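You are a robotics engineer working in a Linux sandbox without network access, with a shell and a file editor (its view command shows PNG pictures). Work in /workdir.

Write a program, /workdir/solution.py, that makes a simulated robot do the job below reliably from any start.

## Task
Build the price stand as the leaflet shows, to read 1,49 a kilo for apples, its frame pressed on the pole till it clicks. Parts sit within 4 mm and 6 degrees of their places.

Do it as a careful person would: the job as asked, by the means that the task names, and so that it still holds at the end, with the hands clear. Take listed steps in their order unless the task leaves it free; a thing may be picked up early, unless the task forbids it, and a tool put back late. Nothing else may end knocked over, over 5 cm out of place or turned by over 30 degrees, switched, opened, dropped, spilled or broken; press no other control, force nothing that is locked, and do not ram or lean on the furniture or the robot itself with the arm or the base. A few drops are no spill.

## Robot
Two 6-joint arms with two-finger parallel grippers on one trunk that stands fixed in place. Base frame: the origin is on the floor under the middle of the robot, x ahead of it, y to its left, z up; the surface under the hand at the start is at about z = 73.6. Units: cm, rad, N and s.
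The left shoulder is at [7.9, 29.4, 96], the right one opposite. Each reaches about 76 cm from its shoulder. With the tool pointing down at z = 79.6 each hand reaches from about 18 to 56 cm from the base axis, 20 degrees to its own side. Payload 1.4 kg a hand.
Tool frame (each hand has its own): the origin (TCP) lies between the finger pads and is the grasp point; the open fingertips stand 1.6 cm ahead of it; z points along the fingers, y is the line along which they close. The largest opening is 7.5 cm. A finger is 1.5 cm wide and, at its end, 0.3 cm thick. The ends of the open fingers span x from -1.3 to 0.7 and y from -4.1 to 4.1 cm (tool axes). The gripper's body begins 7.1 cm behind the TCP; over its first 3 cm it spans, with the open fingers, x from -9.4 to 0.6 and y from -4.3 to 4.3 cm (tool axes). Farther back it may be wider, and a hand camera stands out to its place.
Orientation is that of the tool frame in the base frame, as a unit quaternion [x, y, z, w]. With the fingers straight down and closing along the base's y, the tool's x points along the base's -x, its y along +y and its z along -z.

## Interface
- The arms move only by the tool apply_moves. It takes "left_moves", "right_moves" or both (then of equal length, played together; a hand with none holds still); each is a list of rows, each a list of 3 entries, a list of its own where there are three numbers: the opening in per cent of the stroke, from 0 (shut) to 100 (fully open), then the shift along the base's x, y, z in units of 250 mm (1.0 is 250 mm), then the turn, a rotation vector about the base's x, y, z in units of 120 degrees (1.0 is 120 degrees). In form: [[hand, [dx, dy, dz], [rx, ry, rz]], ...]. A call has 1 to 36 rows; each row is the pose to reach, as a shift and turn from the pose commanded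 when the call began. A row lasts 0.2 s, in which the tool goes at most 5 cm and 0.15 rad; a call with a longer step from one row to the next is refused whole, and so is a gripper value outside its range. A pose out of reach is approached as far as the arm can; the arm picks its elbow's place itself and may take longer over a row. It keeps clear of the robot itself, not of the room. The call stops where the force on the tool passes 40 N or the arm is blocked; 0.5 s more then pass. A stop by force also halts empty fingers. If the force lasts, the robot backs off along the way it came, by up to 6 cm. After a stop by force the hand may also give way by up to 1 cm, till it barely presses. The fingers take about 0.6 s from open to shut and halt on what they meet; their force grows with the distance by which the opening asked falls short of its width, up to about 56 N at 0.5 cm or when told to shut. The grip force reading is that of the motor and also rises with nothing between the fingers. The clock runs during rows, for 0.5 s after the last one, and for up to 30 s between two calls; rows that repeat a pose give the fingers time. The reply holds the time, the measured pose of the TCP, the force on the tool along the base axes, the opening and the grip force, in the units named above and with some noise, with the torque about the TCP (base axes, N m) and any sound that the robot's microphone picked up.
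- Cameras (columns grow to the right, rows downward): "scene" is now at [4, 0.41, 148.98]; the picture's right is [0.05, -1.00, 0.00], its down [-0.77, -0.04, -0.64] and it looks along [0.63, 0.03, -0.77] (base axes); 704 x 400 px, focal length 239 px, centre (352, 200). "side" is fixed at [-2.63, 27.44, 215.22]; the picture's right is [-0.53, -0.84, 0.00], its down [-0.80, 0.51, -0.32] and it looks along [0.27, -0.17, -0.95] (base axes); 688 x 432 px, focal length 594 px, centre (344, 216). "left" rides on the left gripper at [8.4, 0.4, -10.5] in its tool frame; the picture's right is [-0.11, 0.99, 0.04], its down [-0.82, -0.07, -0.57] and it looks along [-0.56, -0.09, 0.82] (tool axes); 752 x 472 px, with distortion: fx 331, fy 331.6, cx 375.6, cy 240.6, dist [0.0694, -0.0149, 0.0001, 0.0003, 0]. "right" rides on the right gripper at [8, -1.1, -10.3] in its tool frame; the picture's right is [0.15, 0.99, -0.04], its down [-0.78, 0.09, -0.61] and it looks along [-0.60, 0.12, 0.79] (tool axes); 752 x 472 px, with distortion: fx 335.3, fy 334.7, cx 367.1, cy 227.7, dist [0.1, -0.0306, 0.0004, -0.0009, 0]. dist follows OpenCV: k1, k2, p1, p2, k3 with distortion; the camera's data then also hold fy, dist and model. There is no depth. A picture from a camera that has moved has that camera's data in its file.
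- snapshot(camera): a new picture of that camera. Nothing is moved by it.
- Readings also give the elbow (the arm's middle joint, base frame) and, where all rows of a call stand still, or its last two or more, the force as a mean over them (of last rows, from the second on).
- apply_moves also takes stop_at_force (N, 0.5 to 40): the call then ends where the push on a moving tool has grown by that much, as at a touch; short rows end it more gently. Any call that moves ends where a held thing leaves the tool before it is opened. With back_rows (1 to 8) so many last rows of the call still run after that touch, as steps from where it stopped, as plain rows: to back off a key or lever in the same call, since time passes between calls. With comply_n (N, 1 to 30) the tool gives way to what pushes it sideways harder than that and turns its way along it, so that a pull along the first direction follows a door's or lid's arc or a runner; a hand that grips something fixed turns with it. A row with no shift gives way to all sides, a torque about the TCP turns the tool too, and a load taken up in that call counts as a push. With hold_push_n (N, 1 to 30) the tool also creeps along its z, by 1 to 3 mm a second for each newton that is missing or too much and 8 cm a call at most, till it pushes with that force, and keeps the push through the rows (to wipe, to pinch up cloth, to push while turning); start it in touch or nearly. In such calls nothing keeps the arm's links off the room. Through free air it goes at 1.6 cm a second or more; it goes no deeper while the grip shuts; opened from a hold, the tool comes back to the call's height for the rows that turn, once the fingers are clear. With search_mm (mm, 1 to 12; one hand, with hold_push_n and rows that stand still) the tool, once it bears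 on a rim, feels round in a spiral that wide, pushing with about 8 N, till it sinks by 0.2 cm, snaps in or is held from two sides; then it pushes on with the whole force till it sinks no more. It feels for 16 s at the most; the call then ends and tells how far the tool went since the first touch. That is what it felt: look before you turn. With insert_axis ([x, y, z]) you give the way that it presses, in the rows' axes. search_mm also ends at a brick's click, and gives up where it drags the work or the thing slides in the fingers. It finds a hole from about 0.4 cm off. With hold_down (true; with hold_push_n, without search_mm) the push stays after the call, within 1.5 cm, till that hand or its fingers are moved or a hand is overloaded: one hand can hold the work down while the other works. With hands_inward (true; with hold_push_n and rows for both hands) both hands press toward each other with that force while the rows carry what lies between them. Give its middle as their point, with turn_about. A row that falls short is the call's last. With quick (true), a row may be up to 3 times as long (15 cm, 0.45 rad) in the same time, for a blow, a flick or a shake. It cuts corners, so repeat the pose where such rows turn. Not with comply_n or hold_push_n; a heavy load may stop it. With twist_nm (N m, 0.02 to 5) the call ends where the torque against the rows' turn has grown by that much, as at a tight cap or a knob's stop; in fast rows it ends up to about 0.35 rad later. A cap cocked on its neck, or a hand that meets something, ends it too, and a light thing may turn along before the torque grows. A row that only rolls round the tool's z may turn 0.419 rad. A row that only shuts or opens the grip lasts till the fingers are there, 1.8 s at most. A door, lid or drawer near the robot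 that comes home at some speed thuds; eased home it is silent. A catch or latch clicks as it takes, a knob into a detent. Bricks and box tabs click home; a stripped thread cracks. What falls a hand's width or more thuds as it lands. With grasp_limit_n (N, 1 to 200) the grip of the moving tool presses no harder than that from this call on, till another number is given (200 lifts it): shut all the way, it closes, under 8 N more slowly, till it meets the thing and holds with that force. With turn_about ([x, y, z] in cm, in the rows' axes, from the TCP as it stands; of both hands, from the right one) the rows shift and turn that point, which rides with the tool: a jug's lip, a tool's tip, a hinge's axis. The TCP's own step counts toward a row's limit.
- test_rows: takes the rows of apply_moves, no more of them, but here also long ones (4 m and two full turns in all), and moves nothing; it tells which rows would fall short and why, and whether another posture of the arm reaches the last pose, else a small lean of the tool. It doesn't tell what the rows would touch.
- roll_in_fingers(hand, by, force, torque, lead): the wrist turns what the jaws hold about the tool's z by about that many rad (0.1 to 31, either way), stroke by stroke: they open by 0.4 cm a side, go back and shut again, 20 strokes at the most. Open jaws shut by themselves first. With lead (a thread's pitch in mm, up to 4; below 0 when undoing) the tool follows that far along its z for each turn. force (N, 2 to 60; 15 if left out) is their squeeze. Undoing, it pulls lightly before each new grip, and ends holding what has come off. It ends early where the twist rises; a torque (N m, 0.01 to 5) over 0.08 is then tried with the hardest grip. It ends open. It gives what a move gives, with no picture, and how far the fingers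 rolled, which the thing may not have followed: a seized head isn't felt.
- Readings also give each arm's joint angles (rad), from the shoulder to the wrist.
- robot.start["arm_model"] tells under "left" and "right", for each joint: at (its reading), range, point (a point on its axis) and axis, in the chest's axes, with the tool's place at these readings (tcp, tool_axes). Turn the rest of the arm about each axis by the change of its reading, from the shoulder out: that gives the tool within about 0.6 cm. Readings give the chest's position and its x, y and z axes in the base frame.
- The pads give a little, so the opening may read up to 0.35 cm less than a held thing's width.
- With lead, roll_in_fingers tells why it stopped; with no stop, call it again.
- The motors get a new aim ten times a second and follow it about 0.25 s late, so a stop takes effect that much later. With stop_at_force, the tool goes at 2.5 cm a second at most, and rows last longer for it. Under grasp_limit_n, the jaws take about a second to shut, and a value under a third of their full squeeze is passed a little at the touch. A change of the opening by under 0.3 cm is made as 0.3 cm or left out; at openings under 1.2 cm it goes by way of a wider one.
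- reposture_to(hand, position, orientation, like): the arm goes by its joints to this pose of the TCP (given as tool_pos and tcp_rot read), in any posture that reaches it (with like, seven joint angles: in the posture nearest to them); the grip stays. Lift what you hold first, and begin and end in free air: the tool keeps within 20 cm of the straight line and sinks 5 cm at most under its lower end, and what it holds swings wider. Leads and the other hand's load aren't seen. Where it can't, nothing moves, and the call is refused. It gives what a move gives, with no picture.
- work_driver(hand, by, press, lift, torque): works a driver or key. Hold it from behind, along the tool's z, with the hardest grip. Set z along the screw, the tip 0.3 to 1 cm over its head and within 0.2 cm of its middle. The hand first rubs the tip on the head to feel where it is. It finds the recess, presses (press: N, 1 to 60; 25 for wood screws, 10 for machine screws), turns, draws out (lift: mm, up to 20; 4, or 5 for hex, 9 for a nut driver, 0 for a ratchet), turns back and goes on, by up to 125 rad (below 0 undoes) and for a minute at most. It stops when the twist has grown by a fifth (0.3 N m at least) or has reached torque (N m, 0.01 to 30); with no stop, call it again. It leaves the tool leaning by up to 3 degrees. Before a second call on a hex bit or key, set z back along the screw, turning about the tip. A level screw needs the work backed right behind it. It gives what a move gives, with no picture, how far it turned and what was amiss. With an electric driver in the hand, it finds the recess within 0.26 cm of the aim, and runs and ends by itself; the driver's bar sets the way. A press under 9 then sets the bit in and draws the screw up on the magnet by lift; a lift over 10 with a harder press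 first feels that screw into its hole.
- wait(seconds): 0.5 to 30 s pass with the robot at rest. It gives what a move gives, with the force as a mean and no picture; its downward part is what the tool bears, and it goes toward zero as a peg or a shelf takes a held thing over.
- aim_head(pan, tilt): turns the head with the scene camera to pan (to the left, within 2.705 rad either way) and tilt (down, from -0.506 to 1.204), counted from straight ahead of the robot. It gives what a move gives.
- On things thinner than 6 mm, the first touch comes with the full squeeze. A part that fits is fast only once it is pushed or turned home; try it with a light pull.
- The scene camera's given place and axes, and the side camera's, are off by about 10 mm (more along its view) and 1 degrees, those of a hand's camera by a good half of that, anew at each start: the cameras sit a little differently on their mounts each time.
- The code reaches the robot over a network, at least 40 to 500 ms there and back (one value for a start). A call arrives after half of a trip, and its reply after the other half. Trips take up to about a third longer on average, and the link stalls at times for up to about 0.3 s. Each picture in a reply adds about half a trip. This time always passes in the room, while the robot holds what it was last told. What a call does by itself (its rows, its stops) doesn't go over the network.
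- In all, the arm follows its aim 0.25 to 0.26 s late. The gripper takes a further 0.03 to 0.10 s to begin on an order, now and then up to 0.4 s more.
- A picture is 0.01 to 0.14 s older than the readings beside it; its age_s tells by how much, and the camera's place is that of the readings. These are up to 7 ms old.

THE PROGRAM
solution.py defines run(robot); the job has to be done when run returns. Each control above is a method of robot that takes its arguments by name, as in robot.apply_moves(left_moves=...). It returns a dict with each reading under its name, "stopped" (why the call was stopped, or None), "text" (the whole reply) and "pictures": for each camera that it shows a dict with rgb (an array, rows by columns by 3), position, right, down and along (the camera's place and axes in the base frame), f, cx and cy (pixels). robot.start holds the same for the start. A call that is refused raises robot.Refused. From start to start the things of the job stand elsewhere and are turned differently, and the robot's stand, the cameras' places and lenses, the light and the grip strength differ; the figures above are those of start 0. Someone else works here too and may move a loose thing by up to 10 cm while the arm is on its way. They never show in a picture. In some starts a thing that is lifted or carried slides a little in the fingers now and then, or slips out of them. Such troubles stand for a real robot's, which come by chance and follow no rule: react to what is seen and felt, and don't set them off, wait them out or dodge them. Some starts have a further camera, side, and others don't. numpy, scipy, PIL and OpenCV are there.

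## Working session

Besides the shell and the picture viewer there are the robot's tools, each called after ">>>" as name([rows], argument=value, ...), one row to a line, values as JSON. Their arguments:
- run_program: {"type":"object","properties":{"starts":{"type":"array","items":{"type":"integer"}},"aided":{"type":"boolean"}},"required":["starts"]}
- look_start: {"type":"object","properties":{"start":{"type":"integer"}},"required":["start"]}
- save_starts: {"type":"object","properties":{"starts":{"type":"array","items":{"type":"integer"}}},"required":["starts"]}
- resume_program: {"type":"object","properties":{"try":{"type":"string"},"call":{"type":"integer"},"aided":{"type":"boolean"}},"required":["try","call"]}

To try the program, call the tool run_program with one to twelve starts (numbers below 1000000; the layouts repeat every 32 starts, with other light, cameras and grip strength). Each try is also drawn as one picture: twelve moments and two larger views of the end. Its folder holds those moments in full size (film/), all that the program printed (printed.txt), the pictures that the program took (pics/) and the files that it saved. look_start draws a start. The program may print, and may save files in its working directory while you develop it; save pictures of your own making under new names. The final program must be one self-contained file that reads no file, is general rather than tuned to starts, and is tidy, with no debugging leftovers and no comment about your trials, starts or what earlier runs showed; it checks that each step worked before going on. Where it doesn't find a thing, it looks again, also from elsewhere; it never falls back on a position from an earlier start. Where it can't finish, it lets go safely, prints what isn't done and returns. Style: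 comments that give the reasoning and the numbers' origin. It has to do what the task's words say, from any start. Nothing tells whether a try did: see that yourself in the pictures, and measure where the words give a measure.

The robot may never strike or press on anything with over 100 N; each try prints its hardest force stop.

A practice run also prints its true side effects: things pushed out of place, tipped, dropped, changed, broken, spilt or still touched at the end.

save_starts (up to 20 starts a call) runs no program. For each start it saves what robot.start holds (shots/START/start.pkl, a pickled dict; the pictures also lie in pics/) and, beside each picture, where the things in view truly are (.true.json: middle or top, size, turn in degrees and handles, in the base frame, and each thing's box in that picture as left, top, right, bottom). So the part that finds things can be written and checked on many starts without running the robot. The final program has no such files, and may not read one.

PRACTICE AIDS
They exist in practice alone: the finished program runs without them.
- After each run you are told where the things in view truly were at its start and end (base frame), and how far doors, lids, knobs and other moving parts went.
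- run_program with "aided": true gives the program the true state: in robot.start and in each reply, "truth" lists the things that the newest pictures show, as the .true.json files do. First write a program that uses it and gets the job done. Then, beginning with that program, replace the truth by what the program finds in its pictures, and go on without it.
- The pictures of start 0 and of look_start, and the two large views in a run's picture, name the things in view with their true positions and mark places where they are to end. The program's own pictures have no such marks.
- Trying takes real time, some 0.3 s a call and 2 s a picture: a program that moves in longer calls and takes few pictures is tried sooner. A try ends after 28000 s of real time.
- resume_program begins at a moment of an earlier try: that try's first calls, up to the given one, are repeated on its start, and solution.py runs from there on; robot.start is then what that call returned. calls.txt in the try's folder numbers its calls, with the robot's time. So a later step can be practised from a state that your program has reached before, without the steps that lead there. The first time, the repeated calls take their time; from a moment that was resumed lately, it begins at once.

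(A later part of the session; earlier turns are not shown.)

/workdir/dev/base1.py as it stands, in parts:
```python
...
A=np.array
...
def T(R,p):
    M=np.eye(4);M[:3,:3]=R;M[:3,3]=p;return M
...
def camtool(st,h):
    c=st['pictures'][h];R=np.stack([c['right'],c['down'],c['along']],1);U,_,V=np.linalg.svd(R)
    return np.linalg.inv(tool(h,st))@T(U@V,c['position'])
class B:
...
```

View /workdir/pics/m.png

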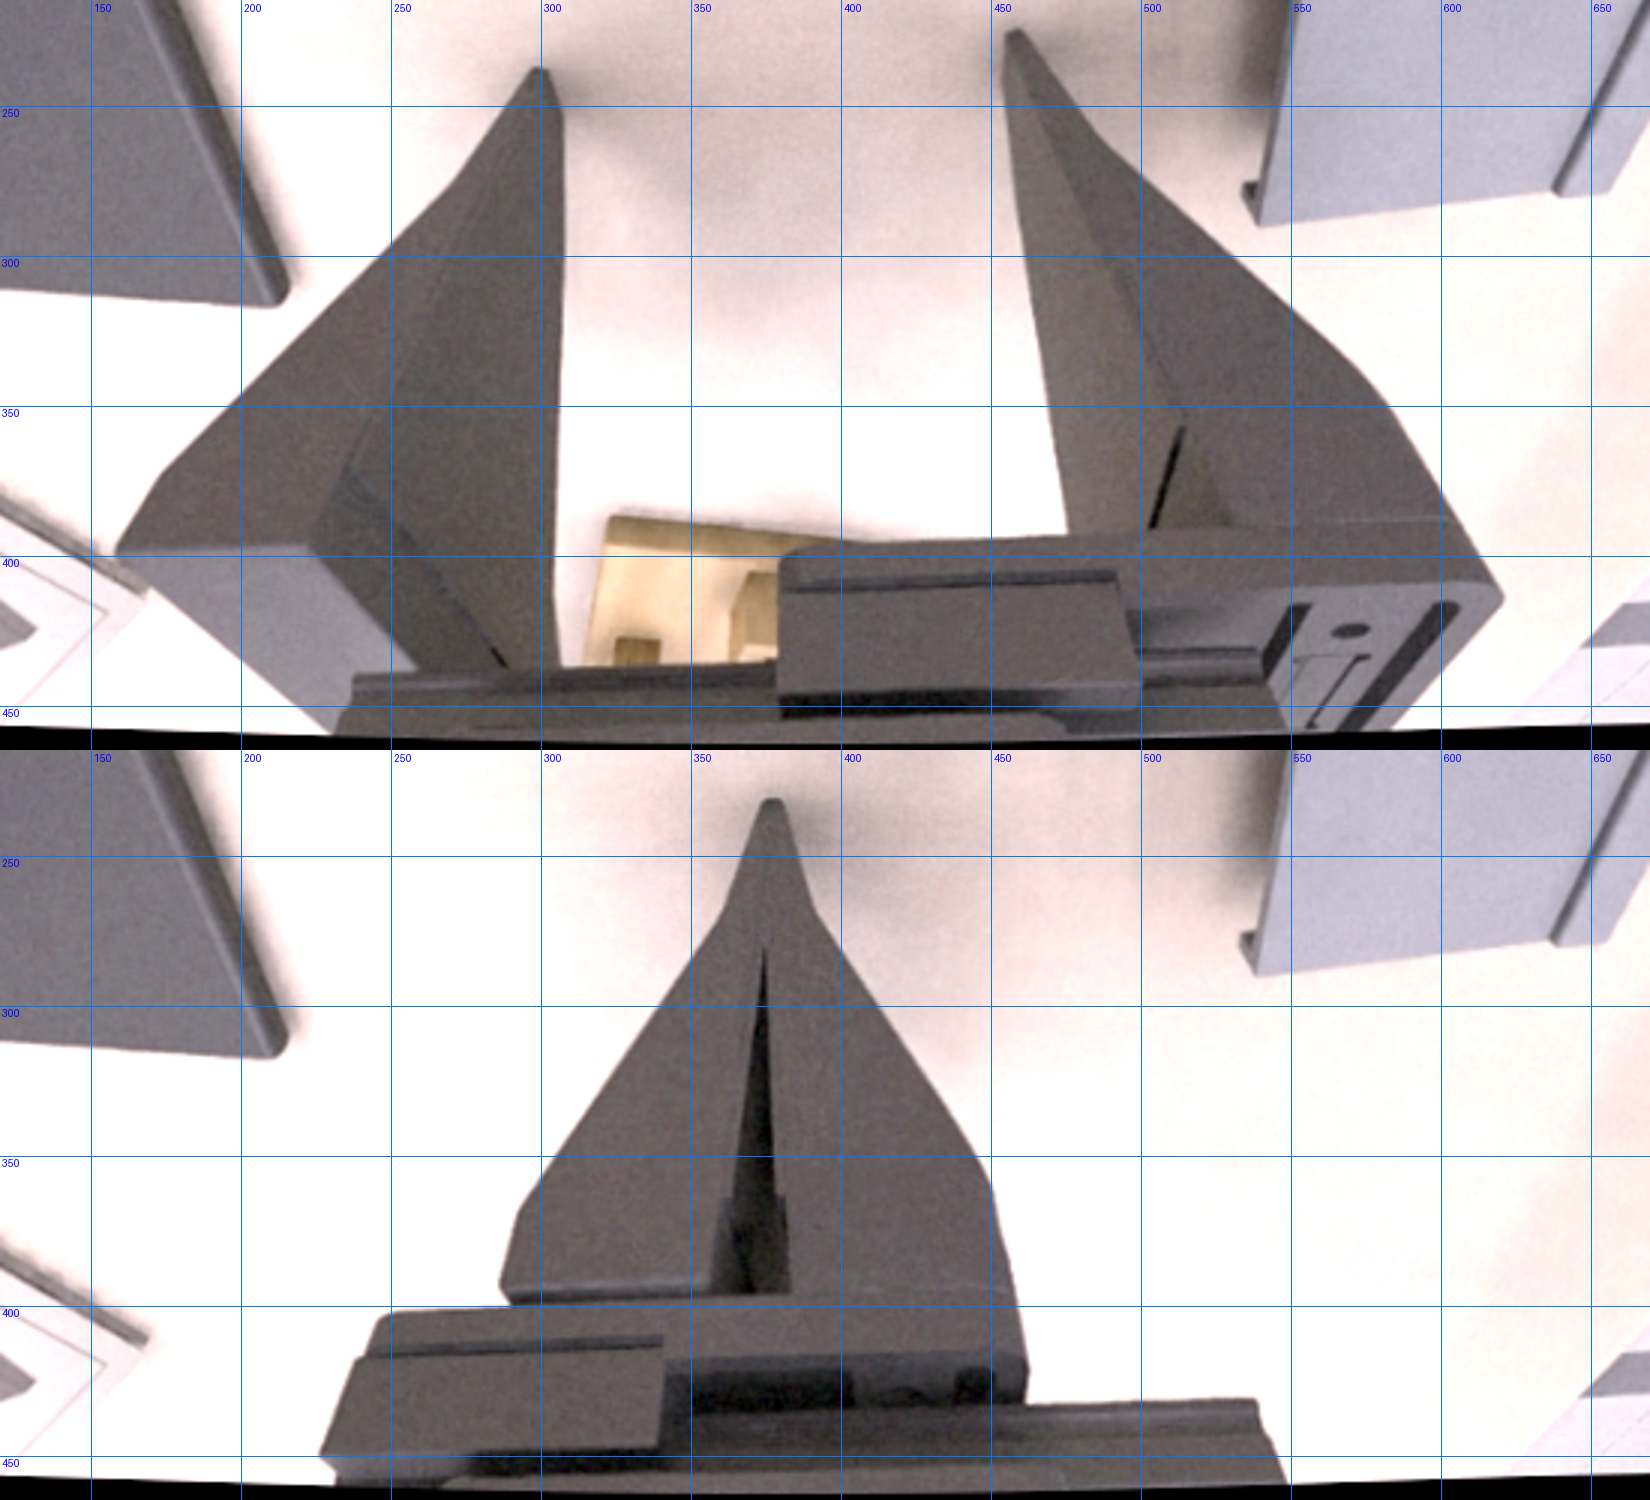

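```bash
mkdir -p /workdir/src; cd /workdir; cat > src/a_geom.py <<'E'
import cv2
import numpy as np
from scipy.spatial.transform import Rotation

# ------------------------------------------------------------------ geometry
# Lengths are in cm, angles in rad, and a pose is a 4 x 4 matrix.

rad = np.radians
norm = np.linalg.norm
UP = np.array([0.0, 0.0, 1.0])


def vec(*x):
    return np.array(x, float)


def unit(v):
    return np.asarray(v, float) / max(norm(v), 1e-12)


def rot(v):
    return cv2.Rodrigues(np.asarray(v, float))[0]


def rotvec(R):
    return Rotation.from_matrix(R).as_rotvec()


def rx(a):
    c, s = np.cos(a), np.sin(a)
    return np.array([[1, 0, 0], [0, c, -s], [0, s, c]])


def ry(a):
    c, s = np.cos(a), np.sin(a)
    return np.array([[c, 0, s], [0, 1, 0], [-s, 0, c]])


def rz(a):
    c, s = np.cos(a), np.sin(a)
    return np.array([[c, -s, 0], [s, c, 0], [0, 0, 1]])


def pose(R=None, p=(0, 0, 0)):
    M = np.eye(4)
    if R is not None:
        M[:3, :3] = R
    M[:3, 3] = p
    return M


def shift(*p):
    return pose(None, p)


def inv(M):
    return pose(M[:3, :3].T, -M[:3, :3].T @ M[:3, 3])


def apply(M, points):
    return np.asarray(points, float) @ M[:3, :3].T + M[:3, 3]


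def squared_up(R):
    """The rotation nearest to a matrix of rounded axes."""
    U, _, V = np.linalg.svd(R)
    return U @ V


def twist(M):
    """Shift and rotation vector of a pose as six numbers."""
    return np.r_[M[:3, 3], rotvec(M[:3, :3])]


def untwist(x):
    return pose(rot(x[3:]), x[:3])


def between(A, B, k):
    """The pose the fraction k of the straight way from A to B."""
    turn = rotvec(B[:3, :3] @ A[:3, :3].T)
    return pose(rot(k * turn) @ A[:3, :3], A[:3, 3] + k * (B[:3, 3] - A[:3, 3]))


def apart(A, B):
    """Distance and angle between two poses."""
    return norm(A[:3, 3] - B[:3, 3]), norm(rotvec(A[:3, :3].T @ B[:3, :3]))


def yaw_of(M):
    return np.arctan2(M[1, 0], M[0, 0])


def wrap(a, period=2 * np.pi):
    return (a + period / 2) % period - period / 2


def skew(v):
    return np.array([[0, -v[2], v[1]], [v[2], 0, -v[0]], [-v[1], v[0], 0]])


def adjoint(M):
    """Carries a small shift and turn from M's axes into those of its parent."""
    R = M[:3, :3]
    return np.block([[R, skew(M[:3, 3]) @ R], [np.zeros((3, 3)), R]])


E
cat > src/c_vision.py <<'E'
# ------------------------------------------------------------- edge fitting

class Shape:
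    """A rigid thing made of boxes (x0, x1, y0, y1, z0, z1, rounding), with
    points along the edges that the boxes really form together."""

    def __init__(self, boxes, scale=1.0, step=0.4):
        boxes = np.array(boxes, float) * scale
        self.lo, self.hi = boxes[:, 0:6:2], boxes[:, 1:6:2]
        eye, found = np.eye(3), []
        for k, (lo, hi) in enumerate(zip(self.lo, self.hi)):
            for a in range(3):
                b, c = (a + 1) % 3, (a + 2) % 3
                length = hi[a] - lo[a]
                # Long edges are sampled thinly, so that short ones count too.
                n = int(np.ceil(min(length / step, 2.2 * np.sqrt(length / step))))
                for sb, sc in ((-1, -1), (-1, 1), (1, -1), (1, 1)):
                    u = np.tile((1 + sb * eye[b] + sc * eye[c]) / 2, (n, 1))
                    u[:, a] = (np.arange(n) + 0.5) / n
                    found.append(np.c_[np.full(n, k), u,
                                       np.tile(np.r_[eye[a], sb * eye[b], sc * eye[c]], (n, 1))])
        found = np.vstack(found)
        k, u = found[:, 0].astype(int), found[:, 1:4]
        points = self.lo[k] + u * (self.hi[k] - self.lo[k])
        n1, n2 = found[:, 7:10], found[:, 10:13]
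        # An outer edge has solid in one of the four quadrants round it only.
        keep = ~np.any([self.holds(points + 0.02 * (i * n1 + j * n2))
                        for i, j in ((1, 1), (1, -1), (-1, 1))], axis=0)
        self.box, self.u = k[keep], u[keep]
        self.points, self.tangents = points[keep], found[keep, 4:7]
        self.n1, self.n2, self.round = n1[keep], n2[keep], boxes[k[keep], 6]
        self.middle = (self.lo.min(0) + self.hi.max(0)) / 2

    def holds(self, points):
        p = points[:, None]
        return np.any(np.all((p > self.lo) & (p < self.hi), axis=2), axis=1)

    def hides(self, eye, points, margin=0.0):
        """Which of the points lie behind the boxes, seen from the eye."""
        ray = points - eye
        ray = np.where(np.abs(ray) < 1e-9, 1e-9, ray)[:, None]
        a, b = (self.lo - margin - eye) / ray, (self.hi + margin - eye) / ray
        enter, leave = np.minimum(a, b).max(2), np.maximum(a, b).min(2)
        return np.any((enter < leave) & (enter < 1) & (leave > 0), axis=1)

    def edges(self, eye):
        """Visible edge points, their tangents, weights and numbers. An outline
        lies where the line of sight grazes the rounding; a crease between two
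        visible faces is fainter and counts less."""
        sight = eye - self.points
        sight /= norm(sight, axis=1)[:, None]
        f1, f2 = np.sum(sight * self.n1, 1), np.sum(sight * self.n2, 1)
        outline = (f1 > 0) != (f2 > 0)
        both = self.n1 + self.n2
        out = np.abs(f2)[:, None] * self.n1 + np.abs(f1)[:, None] * self.n2
        out = np.where(outline[:, None], out, both)
        out /= np.maximum(norm(out, axis=1), 1e-9)[:, None]
        points = self.points + self.round[:, None] * (out - both)
        i = np.flatnonzero(outline | (np.minimum(f1, f2) > 0.12))
        i = i[~self.hides(eye, self.points[i] + 0.01 * both[i])]
        weight = np.where(outline[i], 1.0, np.where(self.round[i] > 0.1, 0.1, 0.5))
        return points[i], self.tangents[i], weight, i


class Outline:
    """Polylines in space that are always in plain view."""

    def __init__(self, lines, step=0.15):
        parts = []
        for line in lines:
            for a, b in zip(line, line[1:]):
                n = int(np.clip(norm(b - a) / step, 2, 14))
                t = (np.arange(n)[:, None] + 1) / (n + 1)
                parts.append(np.c_[a + t * (b - a), np.tile(unit(b - a), (n, 1))])
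        self.points, self.tangents = np.hsplit(np.vstack(parts), 2)
        self.middle = self.points.mean(0)

    def hides(self, eye, points, margin=0.0):
        return np.zeros(len(points), bool)

    def edges(self, eye):
        return self.points, self.tangents, np.ones(len(self.points)), np.arange(len(self.points))


class View:
    """A picture freed of distortion, with its gradients and a mask of what
    may be used. `camera` is the pose that the readings give for it."""

    def __init__(self, picture, camera=None):
        self.focal = vec(picture["f"], picture.get("fy", picture["f"]))
        self.centre = vec(picture["cx"], picture["cy"])
        self.rgb = np.ascontiguousarray(picture["rgb"])
        self.height, self.width = self.rgb.shape[:2]
        self.free = np.zeros((self.height, self.width), np.uint8)
        self.free[3:-3, 3:-3] = 1
        if "dist" in picture:
            K = np.eye(3)
            K[[0, 1], [0, 1]], K[:2, 2] = self.focal, self.centre
            maps = cv2.initUndistortRectifyMap(K, np.asarray(picture["dist"], float), None, K,
                                               (self.width, self.height), cv2.CV_32FC1)
            self.rgb = cv2.remap(self.rgb, *maps, cv2.INTER_CUBIC, borderMode=cv2.BORDER_REPLICATE)
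            self.free = cv2.remap(self.free, *maps, cv2.INTER_NEAREST)
        axes = np.stack([picture[k] for k in ("right", "down", "along")], axis=1)
        self.camera = pose(squared_up(axes), picture["position"]) if camera is None else camera
        # Gradients are taken relative to the local brightness, so that edges on
        # dark parts count, whatever the exposure.
        image = cv2.GaussianBlur(self.rgb.astype(np.float32), (0, 0), 0.6)
        level = cv2.GaussianBlur(image.mean(2), (0, 0), 5)[..., None] + 0.25 * image.mean()
        self.gx = cv2.Sobel(image, cv2.CV_32F, 1, 0) / (8 * level)
        self.gy = cv2.Sobel(image, cv2.CV_32F, 0, 1) / (8 * level)
        self.maps = {}

    def project(self, points):
        """Pixels of points given in the camera's axes."""
        return points[..., :2] / np.maximum(points[..., 2:], 0.5) * self.focal + self.centre

    def rays(self, pixels):
        flat = (np.asarray(pixels, float) - self.centre) / self.focal
        return np.concatenate([flat, np.ones_like(flat[..., :1])], axis=-1)

    def usable(self, pixels):
        x = np.clip(np.round(pixels[..., 0]), 0, self.width - 1).astype(int)
        y = np.clip(np.round(pixels[..., 1]), 0, self.height - 1).astype(int)
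        return self.free[y, x] > 0

    def sample(self, image, pixels):
        pixels = pixels.astype(np.float32)
        return cv2.remap(image, pixels[..., 0], pixels[..., 1], cv2.INTER_LINEAR)

    def profile(self, pixels, normals, reach):
        """Edge strength along each normal, in half pixels out to the reach."""
        steps = np.arange(-2 * reach - 1, 2 * reach + 2) / 2
        along = np.c_[-normals[:, 1], normals[:, 0]]
        line = pixels[:, None] + steps[None, :, None] * normals[:, None]
        gx, gy = (sum(self.sample(g, line + k * along[:, None]) for k in (-1.5, 0, 1.5)) / 3
                  for g in (self.gx, self.gy))
        nx, ny = normals[:, 0, None, None], normals[:, 1, None, None]
        across, askew = norm(gx * nx + gy * ny, axis=2), norm(gy * nx - gx * ny, axis=2)
        return steps, np.maximum(across - askew, 0) * self.usable(line)

    def edge_maps(self, spread):
        """For 12 directions, how well an edge within `spread` px matches."""
        if spread not in self.maps:
            gx, gy = (cv2.GaussianBlur(g, (0, 0), 0.8) for g in (self.gx, self.gy))
            xx, xy, yy = (gx * gx).sum(2), (gx * gy).sum(2), (gy * gy).sum(2)
            size, angle = np.sqrt(xx + yy), np.arctan2(2 * xy, xx - yy) / 2
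            good = size ** 2 / (size ** 2 + (2 * EDGE) ** 2) * self.free
            maps = []
            for k in range(12):
                m = good * np.exp(-(wrap(angle - k * np.pi / 12, np.pi) / 0.25) ** 2)
                m = cv2.dilate(m.astype(np.float32), np.ones((spread | 1, spread | 1), np.uint8))
                m = cv2.GaussianBlur(m, (0, 0), spread / 2)
                maps.append(np.where(self.free > 0, m, 0.2).astype(np.float32))
            self.maps[spread] = np.stack(maps)
        return self.maps[spread]


EDGE = 0.025    # relative gradient of a faint but real edge; grain stays under half of it


class Fit:
    """Least squares over the poses of cameras and things. Edges seen in the
    pictures and soft ties between poses (what the readings say) pull on them."""

    def __init__(self):
        self.poses, self.fixed = {"base": np.eye(4)}, {"base"}
        self.views, self.bodies, self.ties, self.blocks = {}, {}, [], []
        self.found, self.covariance = {}, None

    def add(self, name, M, fixed=False):
        self.poses[name] = M.copy()
        if fixed:
            self.fixed.add(name)

    def add_view(self, name, view, M, sigma=None):
        self.views[name] = view
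        self.add(name, M, fixed=sigma is None)
        if sigma is not None:
            self.tie("base", name, sigma)

    def add_body(self, name, shape, M, sigma=None, on=None, views=None):
        """A thing to look for. With `on` it rides rigidly on that other pose."""
        self.bodies[name] = (shape, on or name, inv(self.poses[on]) @ M if on else np.eye(4), views)
        if not on:
            self.add(name, M, fixed=sigma is None)
            if sigma is not None:
                self.tie("base", name, sigma)

    def add_block(self, shape, M, margin, on="base", views=None):
        """A thing that only hides others."""
        self.blocks.append((shape, on, inv(self.poses[on]) @ M, margin, views))

    def tie(self, a, b, sigma, relative=None, at=None):
        """Holds b near its pose relative to a: sigma is three lengths and three
        angles, in b's axes or in those of the pose `at` that rides on b."""
        relative = inv(self.poses[a]) @ self.poses[b] if relative is None else relative
        weight = np.diag(1 / np.asarray(sigma, float))
        self.ties.append((a, b, inv(relative), weight if at is None else weight @ adjoint(inv(at))))

    def place(self, name):
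        if name in self.bodies:
            return self.poses[self.bodies[name][1]] @ self.bodies[name][2]
        return self.poses[name]

    def visible(self, v, name, M=None):
        """Edge points of a body in a view: in its carrier's and the camera's
        axes, pixels, normals, weights and numbers."""
        view, camera = self.views[v], self.poses[v]
        shape, _, offset, _ = self.bodies[name]
        M = self.place(name) if M is None else M
        points, tangents, weight, index = shape.edges(apply(inv(M), camera[:3, 3]))
        seen = inv(camera) @ M
        local = apply(seen, points)
        pixels = view.project(local)
        step = view.project(local + 0.05 * tangents @ seen[:3, :3].T) - pixels
        length = norm(step, axis=1)
        # An edge that points almost at the camera has no direction in the picture.
        keep = view.usable(pixels) & (local[:, 2] > 2) & (length * local[:, 2] > 0.0125 * view.focal[0])
        others = [(b[0], self.place(n), 0.04) for n, b in self.bodies.items()
                  if n != name and (b[3] is None or v in b[3])]
        others += [(b[0], self.poses[b[1]] @ b[2], b[3]) for b in self.blocks if b[4] is None or v in b[4]]
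        for other, at, margin in others:
            i = np.flatnonzero(keep)
            into = inv(at)
            keep[i] = ~other.hides(apply(into, camera[:3, 3]), apply(into @ M, points[i]), margin)
        normals = np.c_[-step[:, 1], step[:, 0]] / np.maximum(length, 1e-9)[:, None]
        return [x[keep] for x in (apply(offset, points), local, pixels, normals, weight, index)]

    def match(self, reach):
        """Pairs each visible edge point with the likeliest edge on its normal."""
        self.found = {}
        for v, view in self.views.items():
            for name, (_, _, _, views) in self.bodies.items():
                if views is not None and v not in views:
                    continue
                points, _, pixels, normals, weight, index = self.visible(v, name)
                if not len(points):
                    continue
                steps, s = view.profile(pixels, normals, reach)
                peak = (s[:, 1:-1] >= s[:, :-2]) & (s[:, 1:-1] > s[:, 2:]) & (s[:, 1:-1] > 0.4 * EDGE)
                good = s[:, 1:-1] / (s[:, 1:-1] + 2 * EDGE)
                k = np.argmax(peak * good * np.exp(-(steps[1:-1] / reach) ** 2), axis=1)
                i = np.arange(len(k))
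                a, b, c = s[i, k], s[i, k + 1], s[i, k + 2]
                offset = steps[k + 1] + np.clip((a - c) / np.minimum(a - 2 * b + c, -1e-9), -1, 1) / 4
                strength = peak[i, k] * b ** 2 / (b ** 2 + EDGE ** 2)
                self.found[v, name] = dict(points=points, normals=normals, weight=weight, index=index,
                                           target=pixels + offset[:, None] * normals,
                                           strength=strength, miss=-offset)

    def solve(self, reaches=(6, 4, 3, 2, 2)):
        names = [n for n in self.poses if n not in self.fixed]
        slot = {n: slice(6 * i, 6 * i + 6) for i, n in enumerate(names)}
        for reach in reaches:
            self.match(reach)
            for soft in (reach / 2, reach / 3, reach / 4):
                H, g = 1e-6 * np.eye(6 * len(names)), np.zeros(6 * len(names))
                for residual, jacobians in self.terms(soft):
                    jacobians = [(slot[n], J) for n, J in jacobians if n in slot]
                    for i, Ji in jacobians:
                        g[i] += Ji.T @ residual
                        for j, Jj in jacobians:
                            H[i, j] += Ji.T @ Jj
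                step = -np.linalg.solve(H, g)
                for n in names:
                    self.poses[n] = self.poses[n] @ untwist(step[slot[n]])
        self.slot, self.covariance = slot, np.linalg.inv(H)
        return self

    def terms(self, soft):
        for a, b, back, weight in self.ties:
            relative = inv(self.poses[a]) @ self.poses[b]
            yield weight @ twist(back @ relative), [(b, weight), (a, -weight @ adjoint(inv(relative)))]
        for (v, name), m in self.found.items():
            view, carrier = self.views[v], self.bodies[name][1]
            seen = inv(self.poses[v]) @ self.poses[carrier]
            local = apply(seen, m["points"])
            m["miss"] = np.sum((view.project(local) - m["target"]) * m["normals"], axis=1)
            # Neighbouring points err alike, so each counts as if 1 px uncertain.
            w = np.sqrt(m["weight"] * m["strength"]) / (1 + (m["miss"] / (1.5 * soft)) ** 2)
            z = np.maximum(local[:, 2:], 0.5)
            d = m["normals"] * view.focal / z
            d = np.c_[d, -np.sum(d * local[:, :2], axis=1) / z[:, 0]] * w[:, None]
            e = d @ seen[:3, :3]
            yield w * m["miss"], [(v, -np.c_[d, np.cross(local, d)]),
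                                  (carrier, np.c_[e, np.cross(m["points"], e)])]

    def quality(self, name=None, view=None):
        """Share of the visible edge points that have an edge within about a
        pixel, and their weighted number."""
        ms = [m for (v, n), m in self.found.items() if name in (None, n) and view in (None, v)]
        total = sum(m["weight"].sum() for m in ms)
        hits = sum(np.sum(m["weight"] * m["strength"] * np.exp(-m["miss"] ** 2)) for m in ms)
        return hits / max(total, 8), total


E
cat > dev/fing1.py <<'E'
exec(open('src/a_geom.py').read());exec(open('src/c_vision.py').read())
import pickle,glob
def tool(h,r): return pose(Rotation.from_quat(r[h+'_tcp_rot']).as_matrix(),r[h+'_tool_pos'])
L=pickle.load(open('runs/007_start7/log.pkl','rb'))
S=[l for l in L if l[0]=='snap' and l[2]=='left']
v=View(S[2][1]['pictures']['left']);C=inv(tool('left',L[0][1]))@View(L[0][1]['pictures']['left']).camera
def tri(o,c,sg):
    a=C[:3,:3]@v.rays(o);b=C[:3,:3]@v.rays(c)
    t=np.linalg.lstsq(np.c_[a,-b],vec(0,sg*3.75,0),rcond=None)[0];return C[:3,3]+t[1]*b
for o,c,sg in [((296.5,237.5),(373.5,231.5),-1),((270,276),(361,269),-1),((173,372),(293,367),-1),((158,398),(286,392),-1),((461,225),(380.5,231.5),1),((488,264),(392,269),1),((576,341),(449,355),1),((621,413),(463,422),1),((381,401),(246,404),1),((222,397),(356,394),-1)]:
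    print(o,np.round(tri(vec(*o),vec(*c),sg),2))
mid=(tri(vec(296.5,237.5),vec(373.5,231.5),-1)[1]+tri(vec(461,225),vec(380.5,231.5),1)[1])/2
for o,sg in [((302,237.5),-1),((307,252),-1),((308,300),-1),((304,410),-1),((455,226),1),((454,240),1),((460,295),1),((476,392),1)]:
    a=C[:3,:3]@v.rays(o);t=(mid+sg*3.75-C[1,3])/a[1];print(o,np.round(C[:3,3]+t*a,2))
E
python3 dev/fing1.py
```

```text
(296.5, 237.5) [ 1.07 -0.16  1.16]
(270, 276) [ 1.17 -0.54 -1.55]
(173, 372) [ 1.1  -2.26 -5.55]
(158, 398) [ 1.07 -2.28 -6.25]
(461, 225) [1.03 0.17 1.17]
(488, 264) [ 0.97  0.68 -1.46]
(576, 341) [ 0.59  2.34 -5.1 ]
(621, 413) [ 0.69  2.36 -6.99]
(381, 401) [ 0.86 -3.43 -6.43]
(222, 397) [ 1.07 -0.33 -6.38]
(302, 237.5) [ 0.91 -3.75  1.41]
(307, 252) [-0.02 -3.75  1.41]
(308, 300) [-1.67 -3.75 -0.34]
(304, 410) [-4.35 -3.75 -4.35]
(455, 226) [0.64 3.75 1.68]
(454, 240) [-0.28  3.75  1.78]
(460, 295) [-2.18  3.75 -0.2 ]
(476, 392) [-4.    3.75 -4.03]
```

```bash
cd /workdir; cat > dev/bundle.py <<'E'
# generic refinement of model parameters over several Fits (poses marginalised)
def schur(fits,points_of,x,sig,x0):
    """points_of(fit,v,name,m,x) -> carrier-frame points for the matches m"""
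    n=len(x);Hs=np.diag(1/sig**2);gs=(x-x0)/sig**2
    for f in fits:
        names=[k for k in f.poses if k not in f.fixed];N=6*len(names)
        def stack():
            R=[];Js=[]
            for r,js in f.terms(.5):
                J=np.zeros((len(r),N))
                for k,j in js:
                    if k in f.slot: J[:,f.slot[k]]+=j
                R.append(r);Js.append(J)
            return np.concatenate(R),np.vstack(Js)
        r,J=stack();D=[np.zeros((6*len(f.ties),n))]
        for (v,name),m in f.found.items():
            view=f.views[v];seen=inv(f.poses[v])@f.poses[f.bodies[name][1]]
            w=np.sqrt(m['weight']*m['strength'])/(1+(m['miss']/.75)**2)
            p0=view.project(apply(seen,points_of(f,v,name,m,x)));d=np.zeros((len(w),n))
            for i in range(n):
                y=x.copy();y[i]+=1e-3
                d[:,i]=w*np.sum((view.project(apply(seen,points_of(f,v,name,m,y)))-p0)*m['normals'],1)/1e-3
            D.append(d)
        D=np.vstack(D);K=np.linalg.inv(J.T@J+1e-6*np.eye(N))
        Hs+=D.T@D-D.T@J@K@J.T@D;gs+=D.T@r-D.T@J@K@J.T@r
    return x-np.linalg.solve(Hs,gs),np.sqrt(np.diag(np.linalg.inv(Hs)))
def draw(f,v,sc=2,box=None,gain=1.3):
    im=(255*np.clip(f.views[v].rgb/255.*gain,0,1)**.8).astype('uint8');im=cv2.resize(im,None,fx=sc,fy=sc,interpolation=cv2.INTER_CUBIC);allp=[]
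    for name,b in f.bodies.items():
        if b[3] is not None and v not in b[3]: continue
        _,_,px,nn,w,idx=f.visible(v,name);m=f.found.get((v,name));allp.append(px)
        ok={} if m is None else dict(zip(m['index'],m['strength']*np.exp(-m['miss']**2)))
        for p,i in zip(px,idx):
            q=(p+.5)*sc-.5;o=ok.get(i,0)
            cv2.circle(im,(int(q[0]*16),int(q[1]*16)),int(16*min(1.2,.5*sc)),(0,255,0) if o>.3 else (255,0,0),-1,cv2.LINE_AA,4)
    if box is True and allp and len(np.vstack(allp)):
        p=np.vstack(allp);box=np.r_[np.maximum(p.min(0)-12,0),p.max(0)+12].astype(int)
    if box is not None and box is not True: im=im[int(box[1]*sc):int(box[3]*sc),int(box[0]*sc):int(box[2]*sc)]
    return im if v=='scene' else im[::-1,::-1]
def sheet(ims,fn='pics/m.png',width=1600):
    rows=[[]]
    for im in ims:
        if sum(i.shape[1] for i in rows[-1])+im.shape[1]>width and rows[-1]: rows.append([])
        rows[-1].append(im)
    out=np.zeros((sum(max(i.shape[0] for i in r) for r in rows),max(sum(i.shape[1] for i in r) for r in rows),3),np.uint8);y=0
    for r in rows:
        x=0
        for i in r: out[y:y+i.shape[0],x:x+i.shape[1]]=i;x+=i.shape[1]
        y+=max(i.shape[0] for i in r)
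    cv2.imwrite(fn,out[...,::-1])
E
cat > dev/fing2.py <<'E'
exec(open('src/a_geom.py').read());exec(open('src/c_vision.py').read());exec(open('dev/bundle.py').read())
import pickle,glob
def tool(h,r): return pose(Rotation.from_quat(r[h+'_tcp_rot']).as_matrix(),r[h+'_tool_pos'])
class OL(Outline):
    def __init__(s,x,w):
        P=[]
        for sg in(-1,1):
            V=np.array([[x[0],x[1],x[2]],[x[3],x[4],x[5]],[x[6],x[7],x[8]],[x[6],0,x[8]],[x[9],0,x[10]],[x[11],0,x[12]],[x[13],0,-3.5]])
            V[:,1]=sg*(V[:,1]+w/2)
            for a,b,n in zip(V,V[1:],[10,8,2,3,6,8] if w>1 else [10,8,2]):
                t=(np.arange(n)[:,None]+1)/(n+1);P.append(np.c_[a+t*(b-a),np.tile(unit(b-a),(n,1))])
        s.points,s.tangents=np.hsplit(np.vstack(P),2)
x0=vec(.6,2.3,-5,.7,.6,-1.1,.7,.17,1.6,-.4,1.6,-2.2,0,-4.3);x=x0.copy()
data=[]
for d in sorted(glob.glob('shots/*')):
    st=pickle.load(open(d+'/start.pkl','rb'))
    for h in('left','right'):
        v=View(st['pictures'][h]);v.gx=v.gx.astype(np.float16);v.gy=v.gy.astype(np.float16);data.append(([(v,7.5)],inv(tool(h,st))@v.camera))
L=pickle.load(open('runs/007_start7/log.pkl','rb'));S=[l for l in L if l[0]=='snap' and l[2]=='left']
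data.append(([(View(S[2][1]['pictures']['left']),7.5),(View(S[3][1]['pictures']['left']),0)],inv(tool('left',L[0][1]))@View(L[0][1]['pictures']['left']).camera))
View.sample=lambda s,im,px: cv2.remap(im.astype(np.float32),px[...,0].astype(np.float32),px[...,1].astype(np.float32),cv2.INTER_LINEAR)
cur=[None]*len(data)
for it in range(6):
    fits=[]
    for k,(vs,C) in enumerate(data):
        def make(M):
            f=Fit();f.w={}
            for i,(v,w) in enumerate(vs):
                f.views[f'c{i}']=v;f.add(f'c{i}',M);f.w[f'c{i}']=w
                if i==0: f.tie('base','c0',[.5,.5,.5,.01,.01,.01],C)
                else: f.tie('c0',f'c{i}',[1e-3]*3+[1e-4]*3)
                f.add_body(f'f{i}',OL(x,w),np.eye(4),views=[f'c{i}'])
            return f
        if it==0:
            fs=[make(C@shift(a,b,0)).solve((16,8,4,2)) for a,b in((0,0),(.5,0),(-.5,0),(0,.5),(0,-.5))]
            f=max(fs,key=lambda f:f.quality()[0])
        else: f=make(cur[k]).solve((3,2))
        cur[k]=f.poses['c0'];fits.append(f)
    q=np.array([f.quality()[0] for f in fits]);good=[f for f in fits if f.quality()[0]>.75*np.median(q)]
    x,sd=schur(good,lambda f,v,n,m,y:OL(y,f.w[v]).points[m['index']],x,np.full(14,.5),x0)
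    print(it,np.round(np.percentile(q,[0,10,50,90]),2),np.round(x,2))
print(np.round(sd,2))
E=np.array([twist(inv(C)@M) for (vs,C),M in zip(data,cur)]);print(E.mean(0).round(3),E.std(0).round(3))
sheet([draw(fits[k],'c0',2,True) for k in list(np.argsort(q)[:2])+[-1]]+[draw(fits[-1],'c1',2,True)])
E
time python3 dev/fing2.py
```

```text
0 [0.38 0.73 0.78 0.81] [ 0.85  2.07 -5.12  0.73  0.62 -1.35  0.62  0.21  1.5  -0.51  1.55 -2.01
 -0.11 -4.16]
1 [0.39 0.86 0.9  0.93] [ 0.89  2.01 -5.09  0.75  0.62 -1.39  0.57  0.24  1.53 -0.53  1.58 -1.88
  0.05 -4.15]
2 [0.42 0.89 0.93 0.96] [ 0.92  1.98 -5.08  0.76  0.61 -1.4   0.56  0.25  1.53 -0.53  1.57 -1.82
  0.12 -4.14]
3 [0.43 0.9  0.94 0.96] [ 0.92  1.98 -5.08  0.76  0.62 -1.4   0.55  0.26  1.53 -0.53  1.57 -1.81
  0.14 -4.14]
4 [0.43 0.9  0.94 0.97] [ 0.92  1.98 -5.08  0.76  0.62 -1.4   0.55  0.26  1.53 -0.53  1.57 -1.8
  0.15 -4.14]
5 [0.43 0.9  0.94 0.97] [ 0.92  1.99 -5.08  0.76  0.62 -1.4   0.55  0.26  1.53 -0.53  1.57 -1.8
  0.15 -4.14]
[0.06 0.18 0.47 0.05 0.01 0.06 0.05 0.01 0.05 0.05 0.05 0.07 0.09 0.06]
[-0.006  0.019  0.012  0.     0.001 -0.   ] [0.293 0.315 0.69  0.006 0.004 0.006]
real	0m52.571s
user	0m52.098s
sys	0m1.021s
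```

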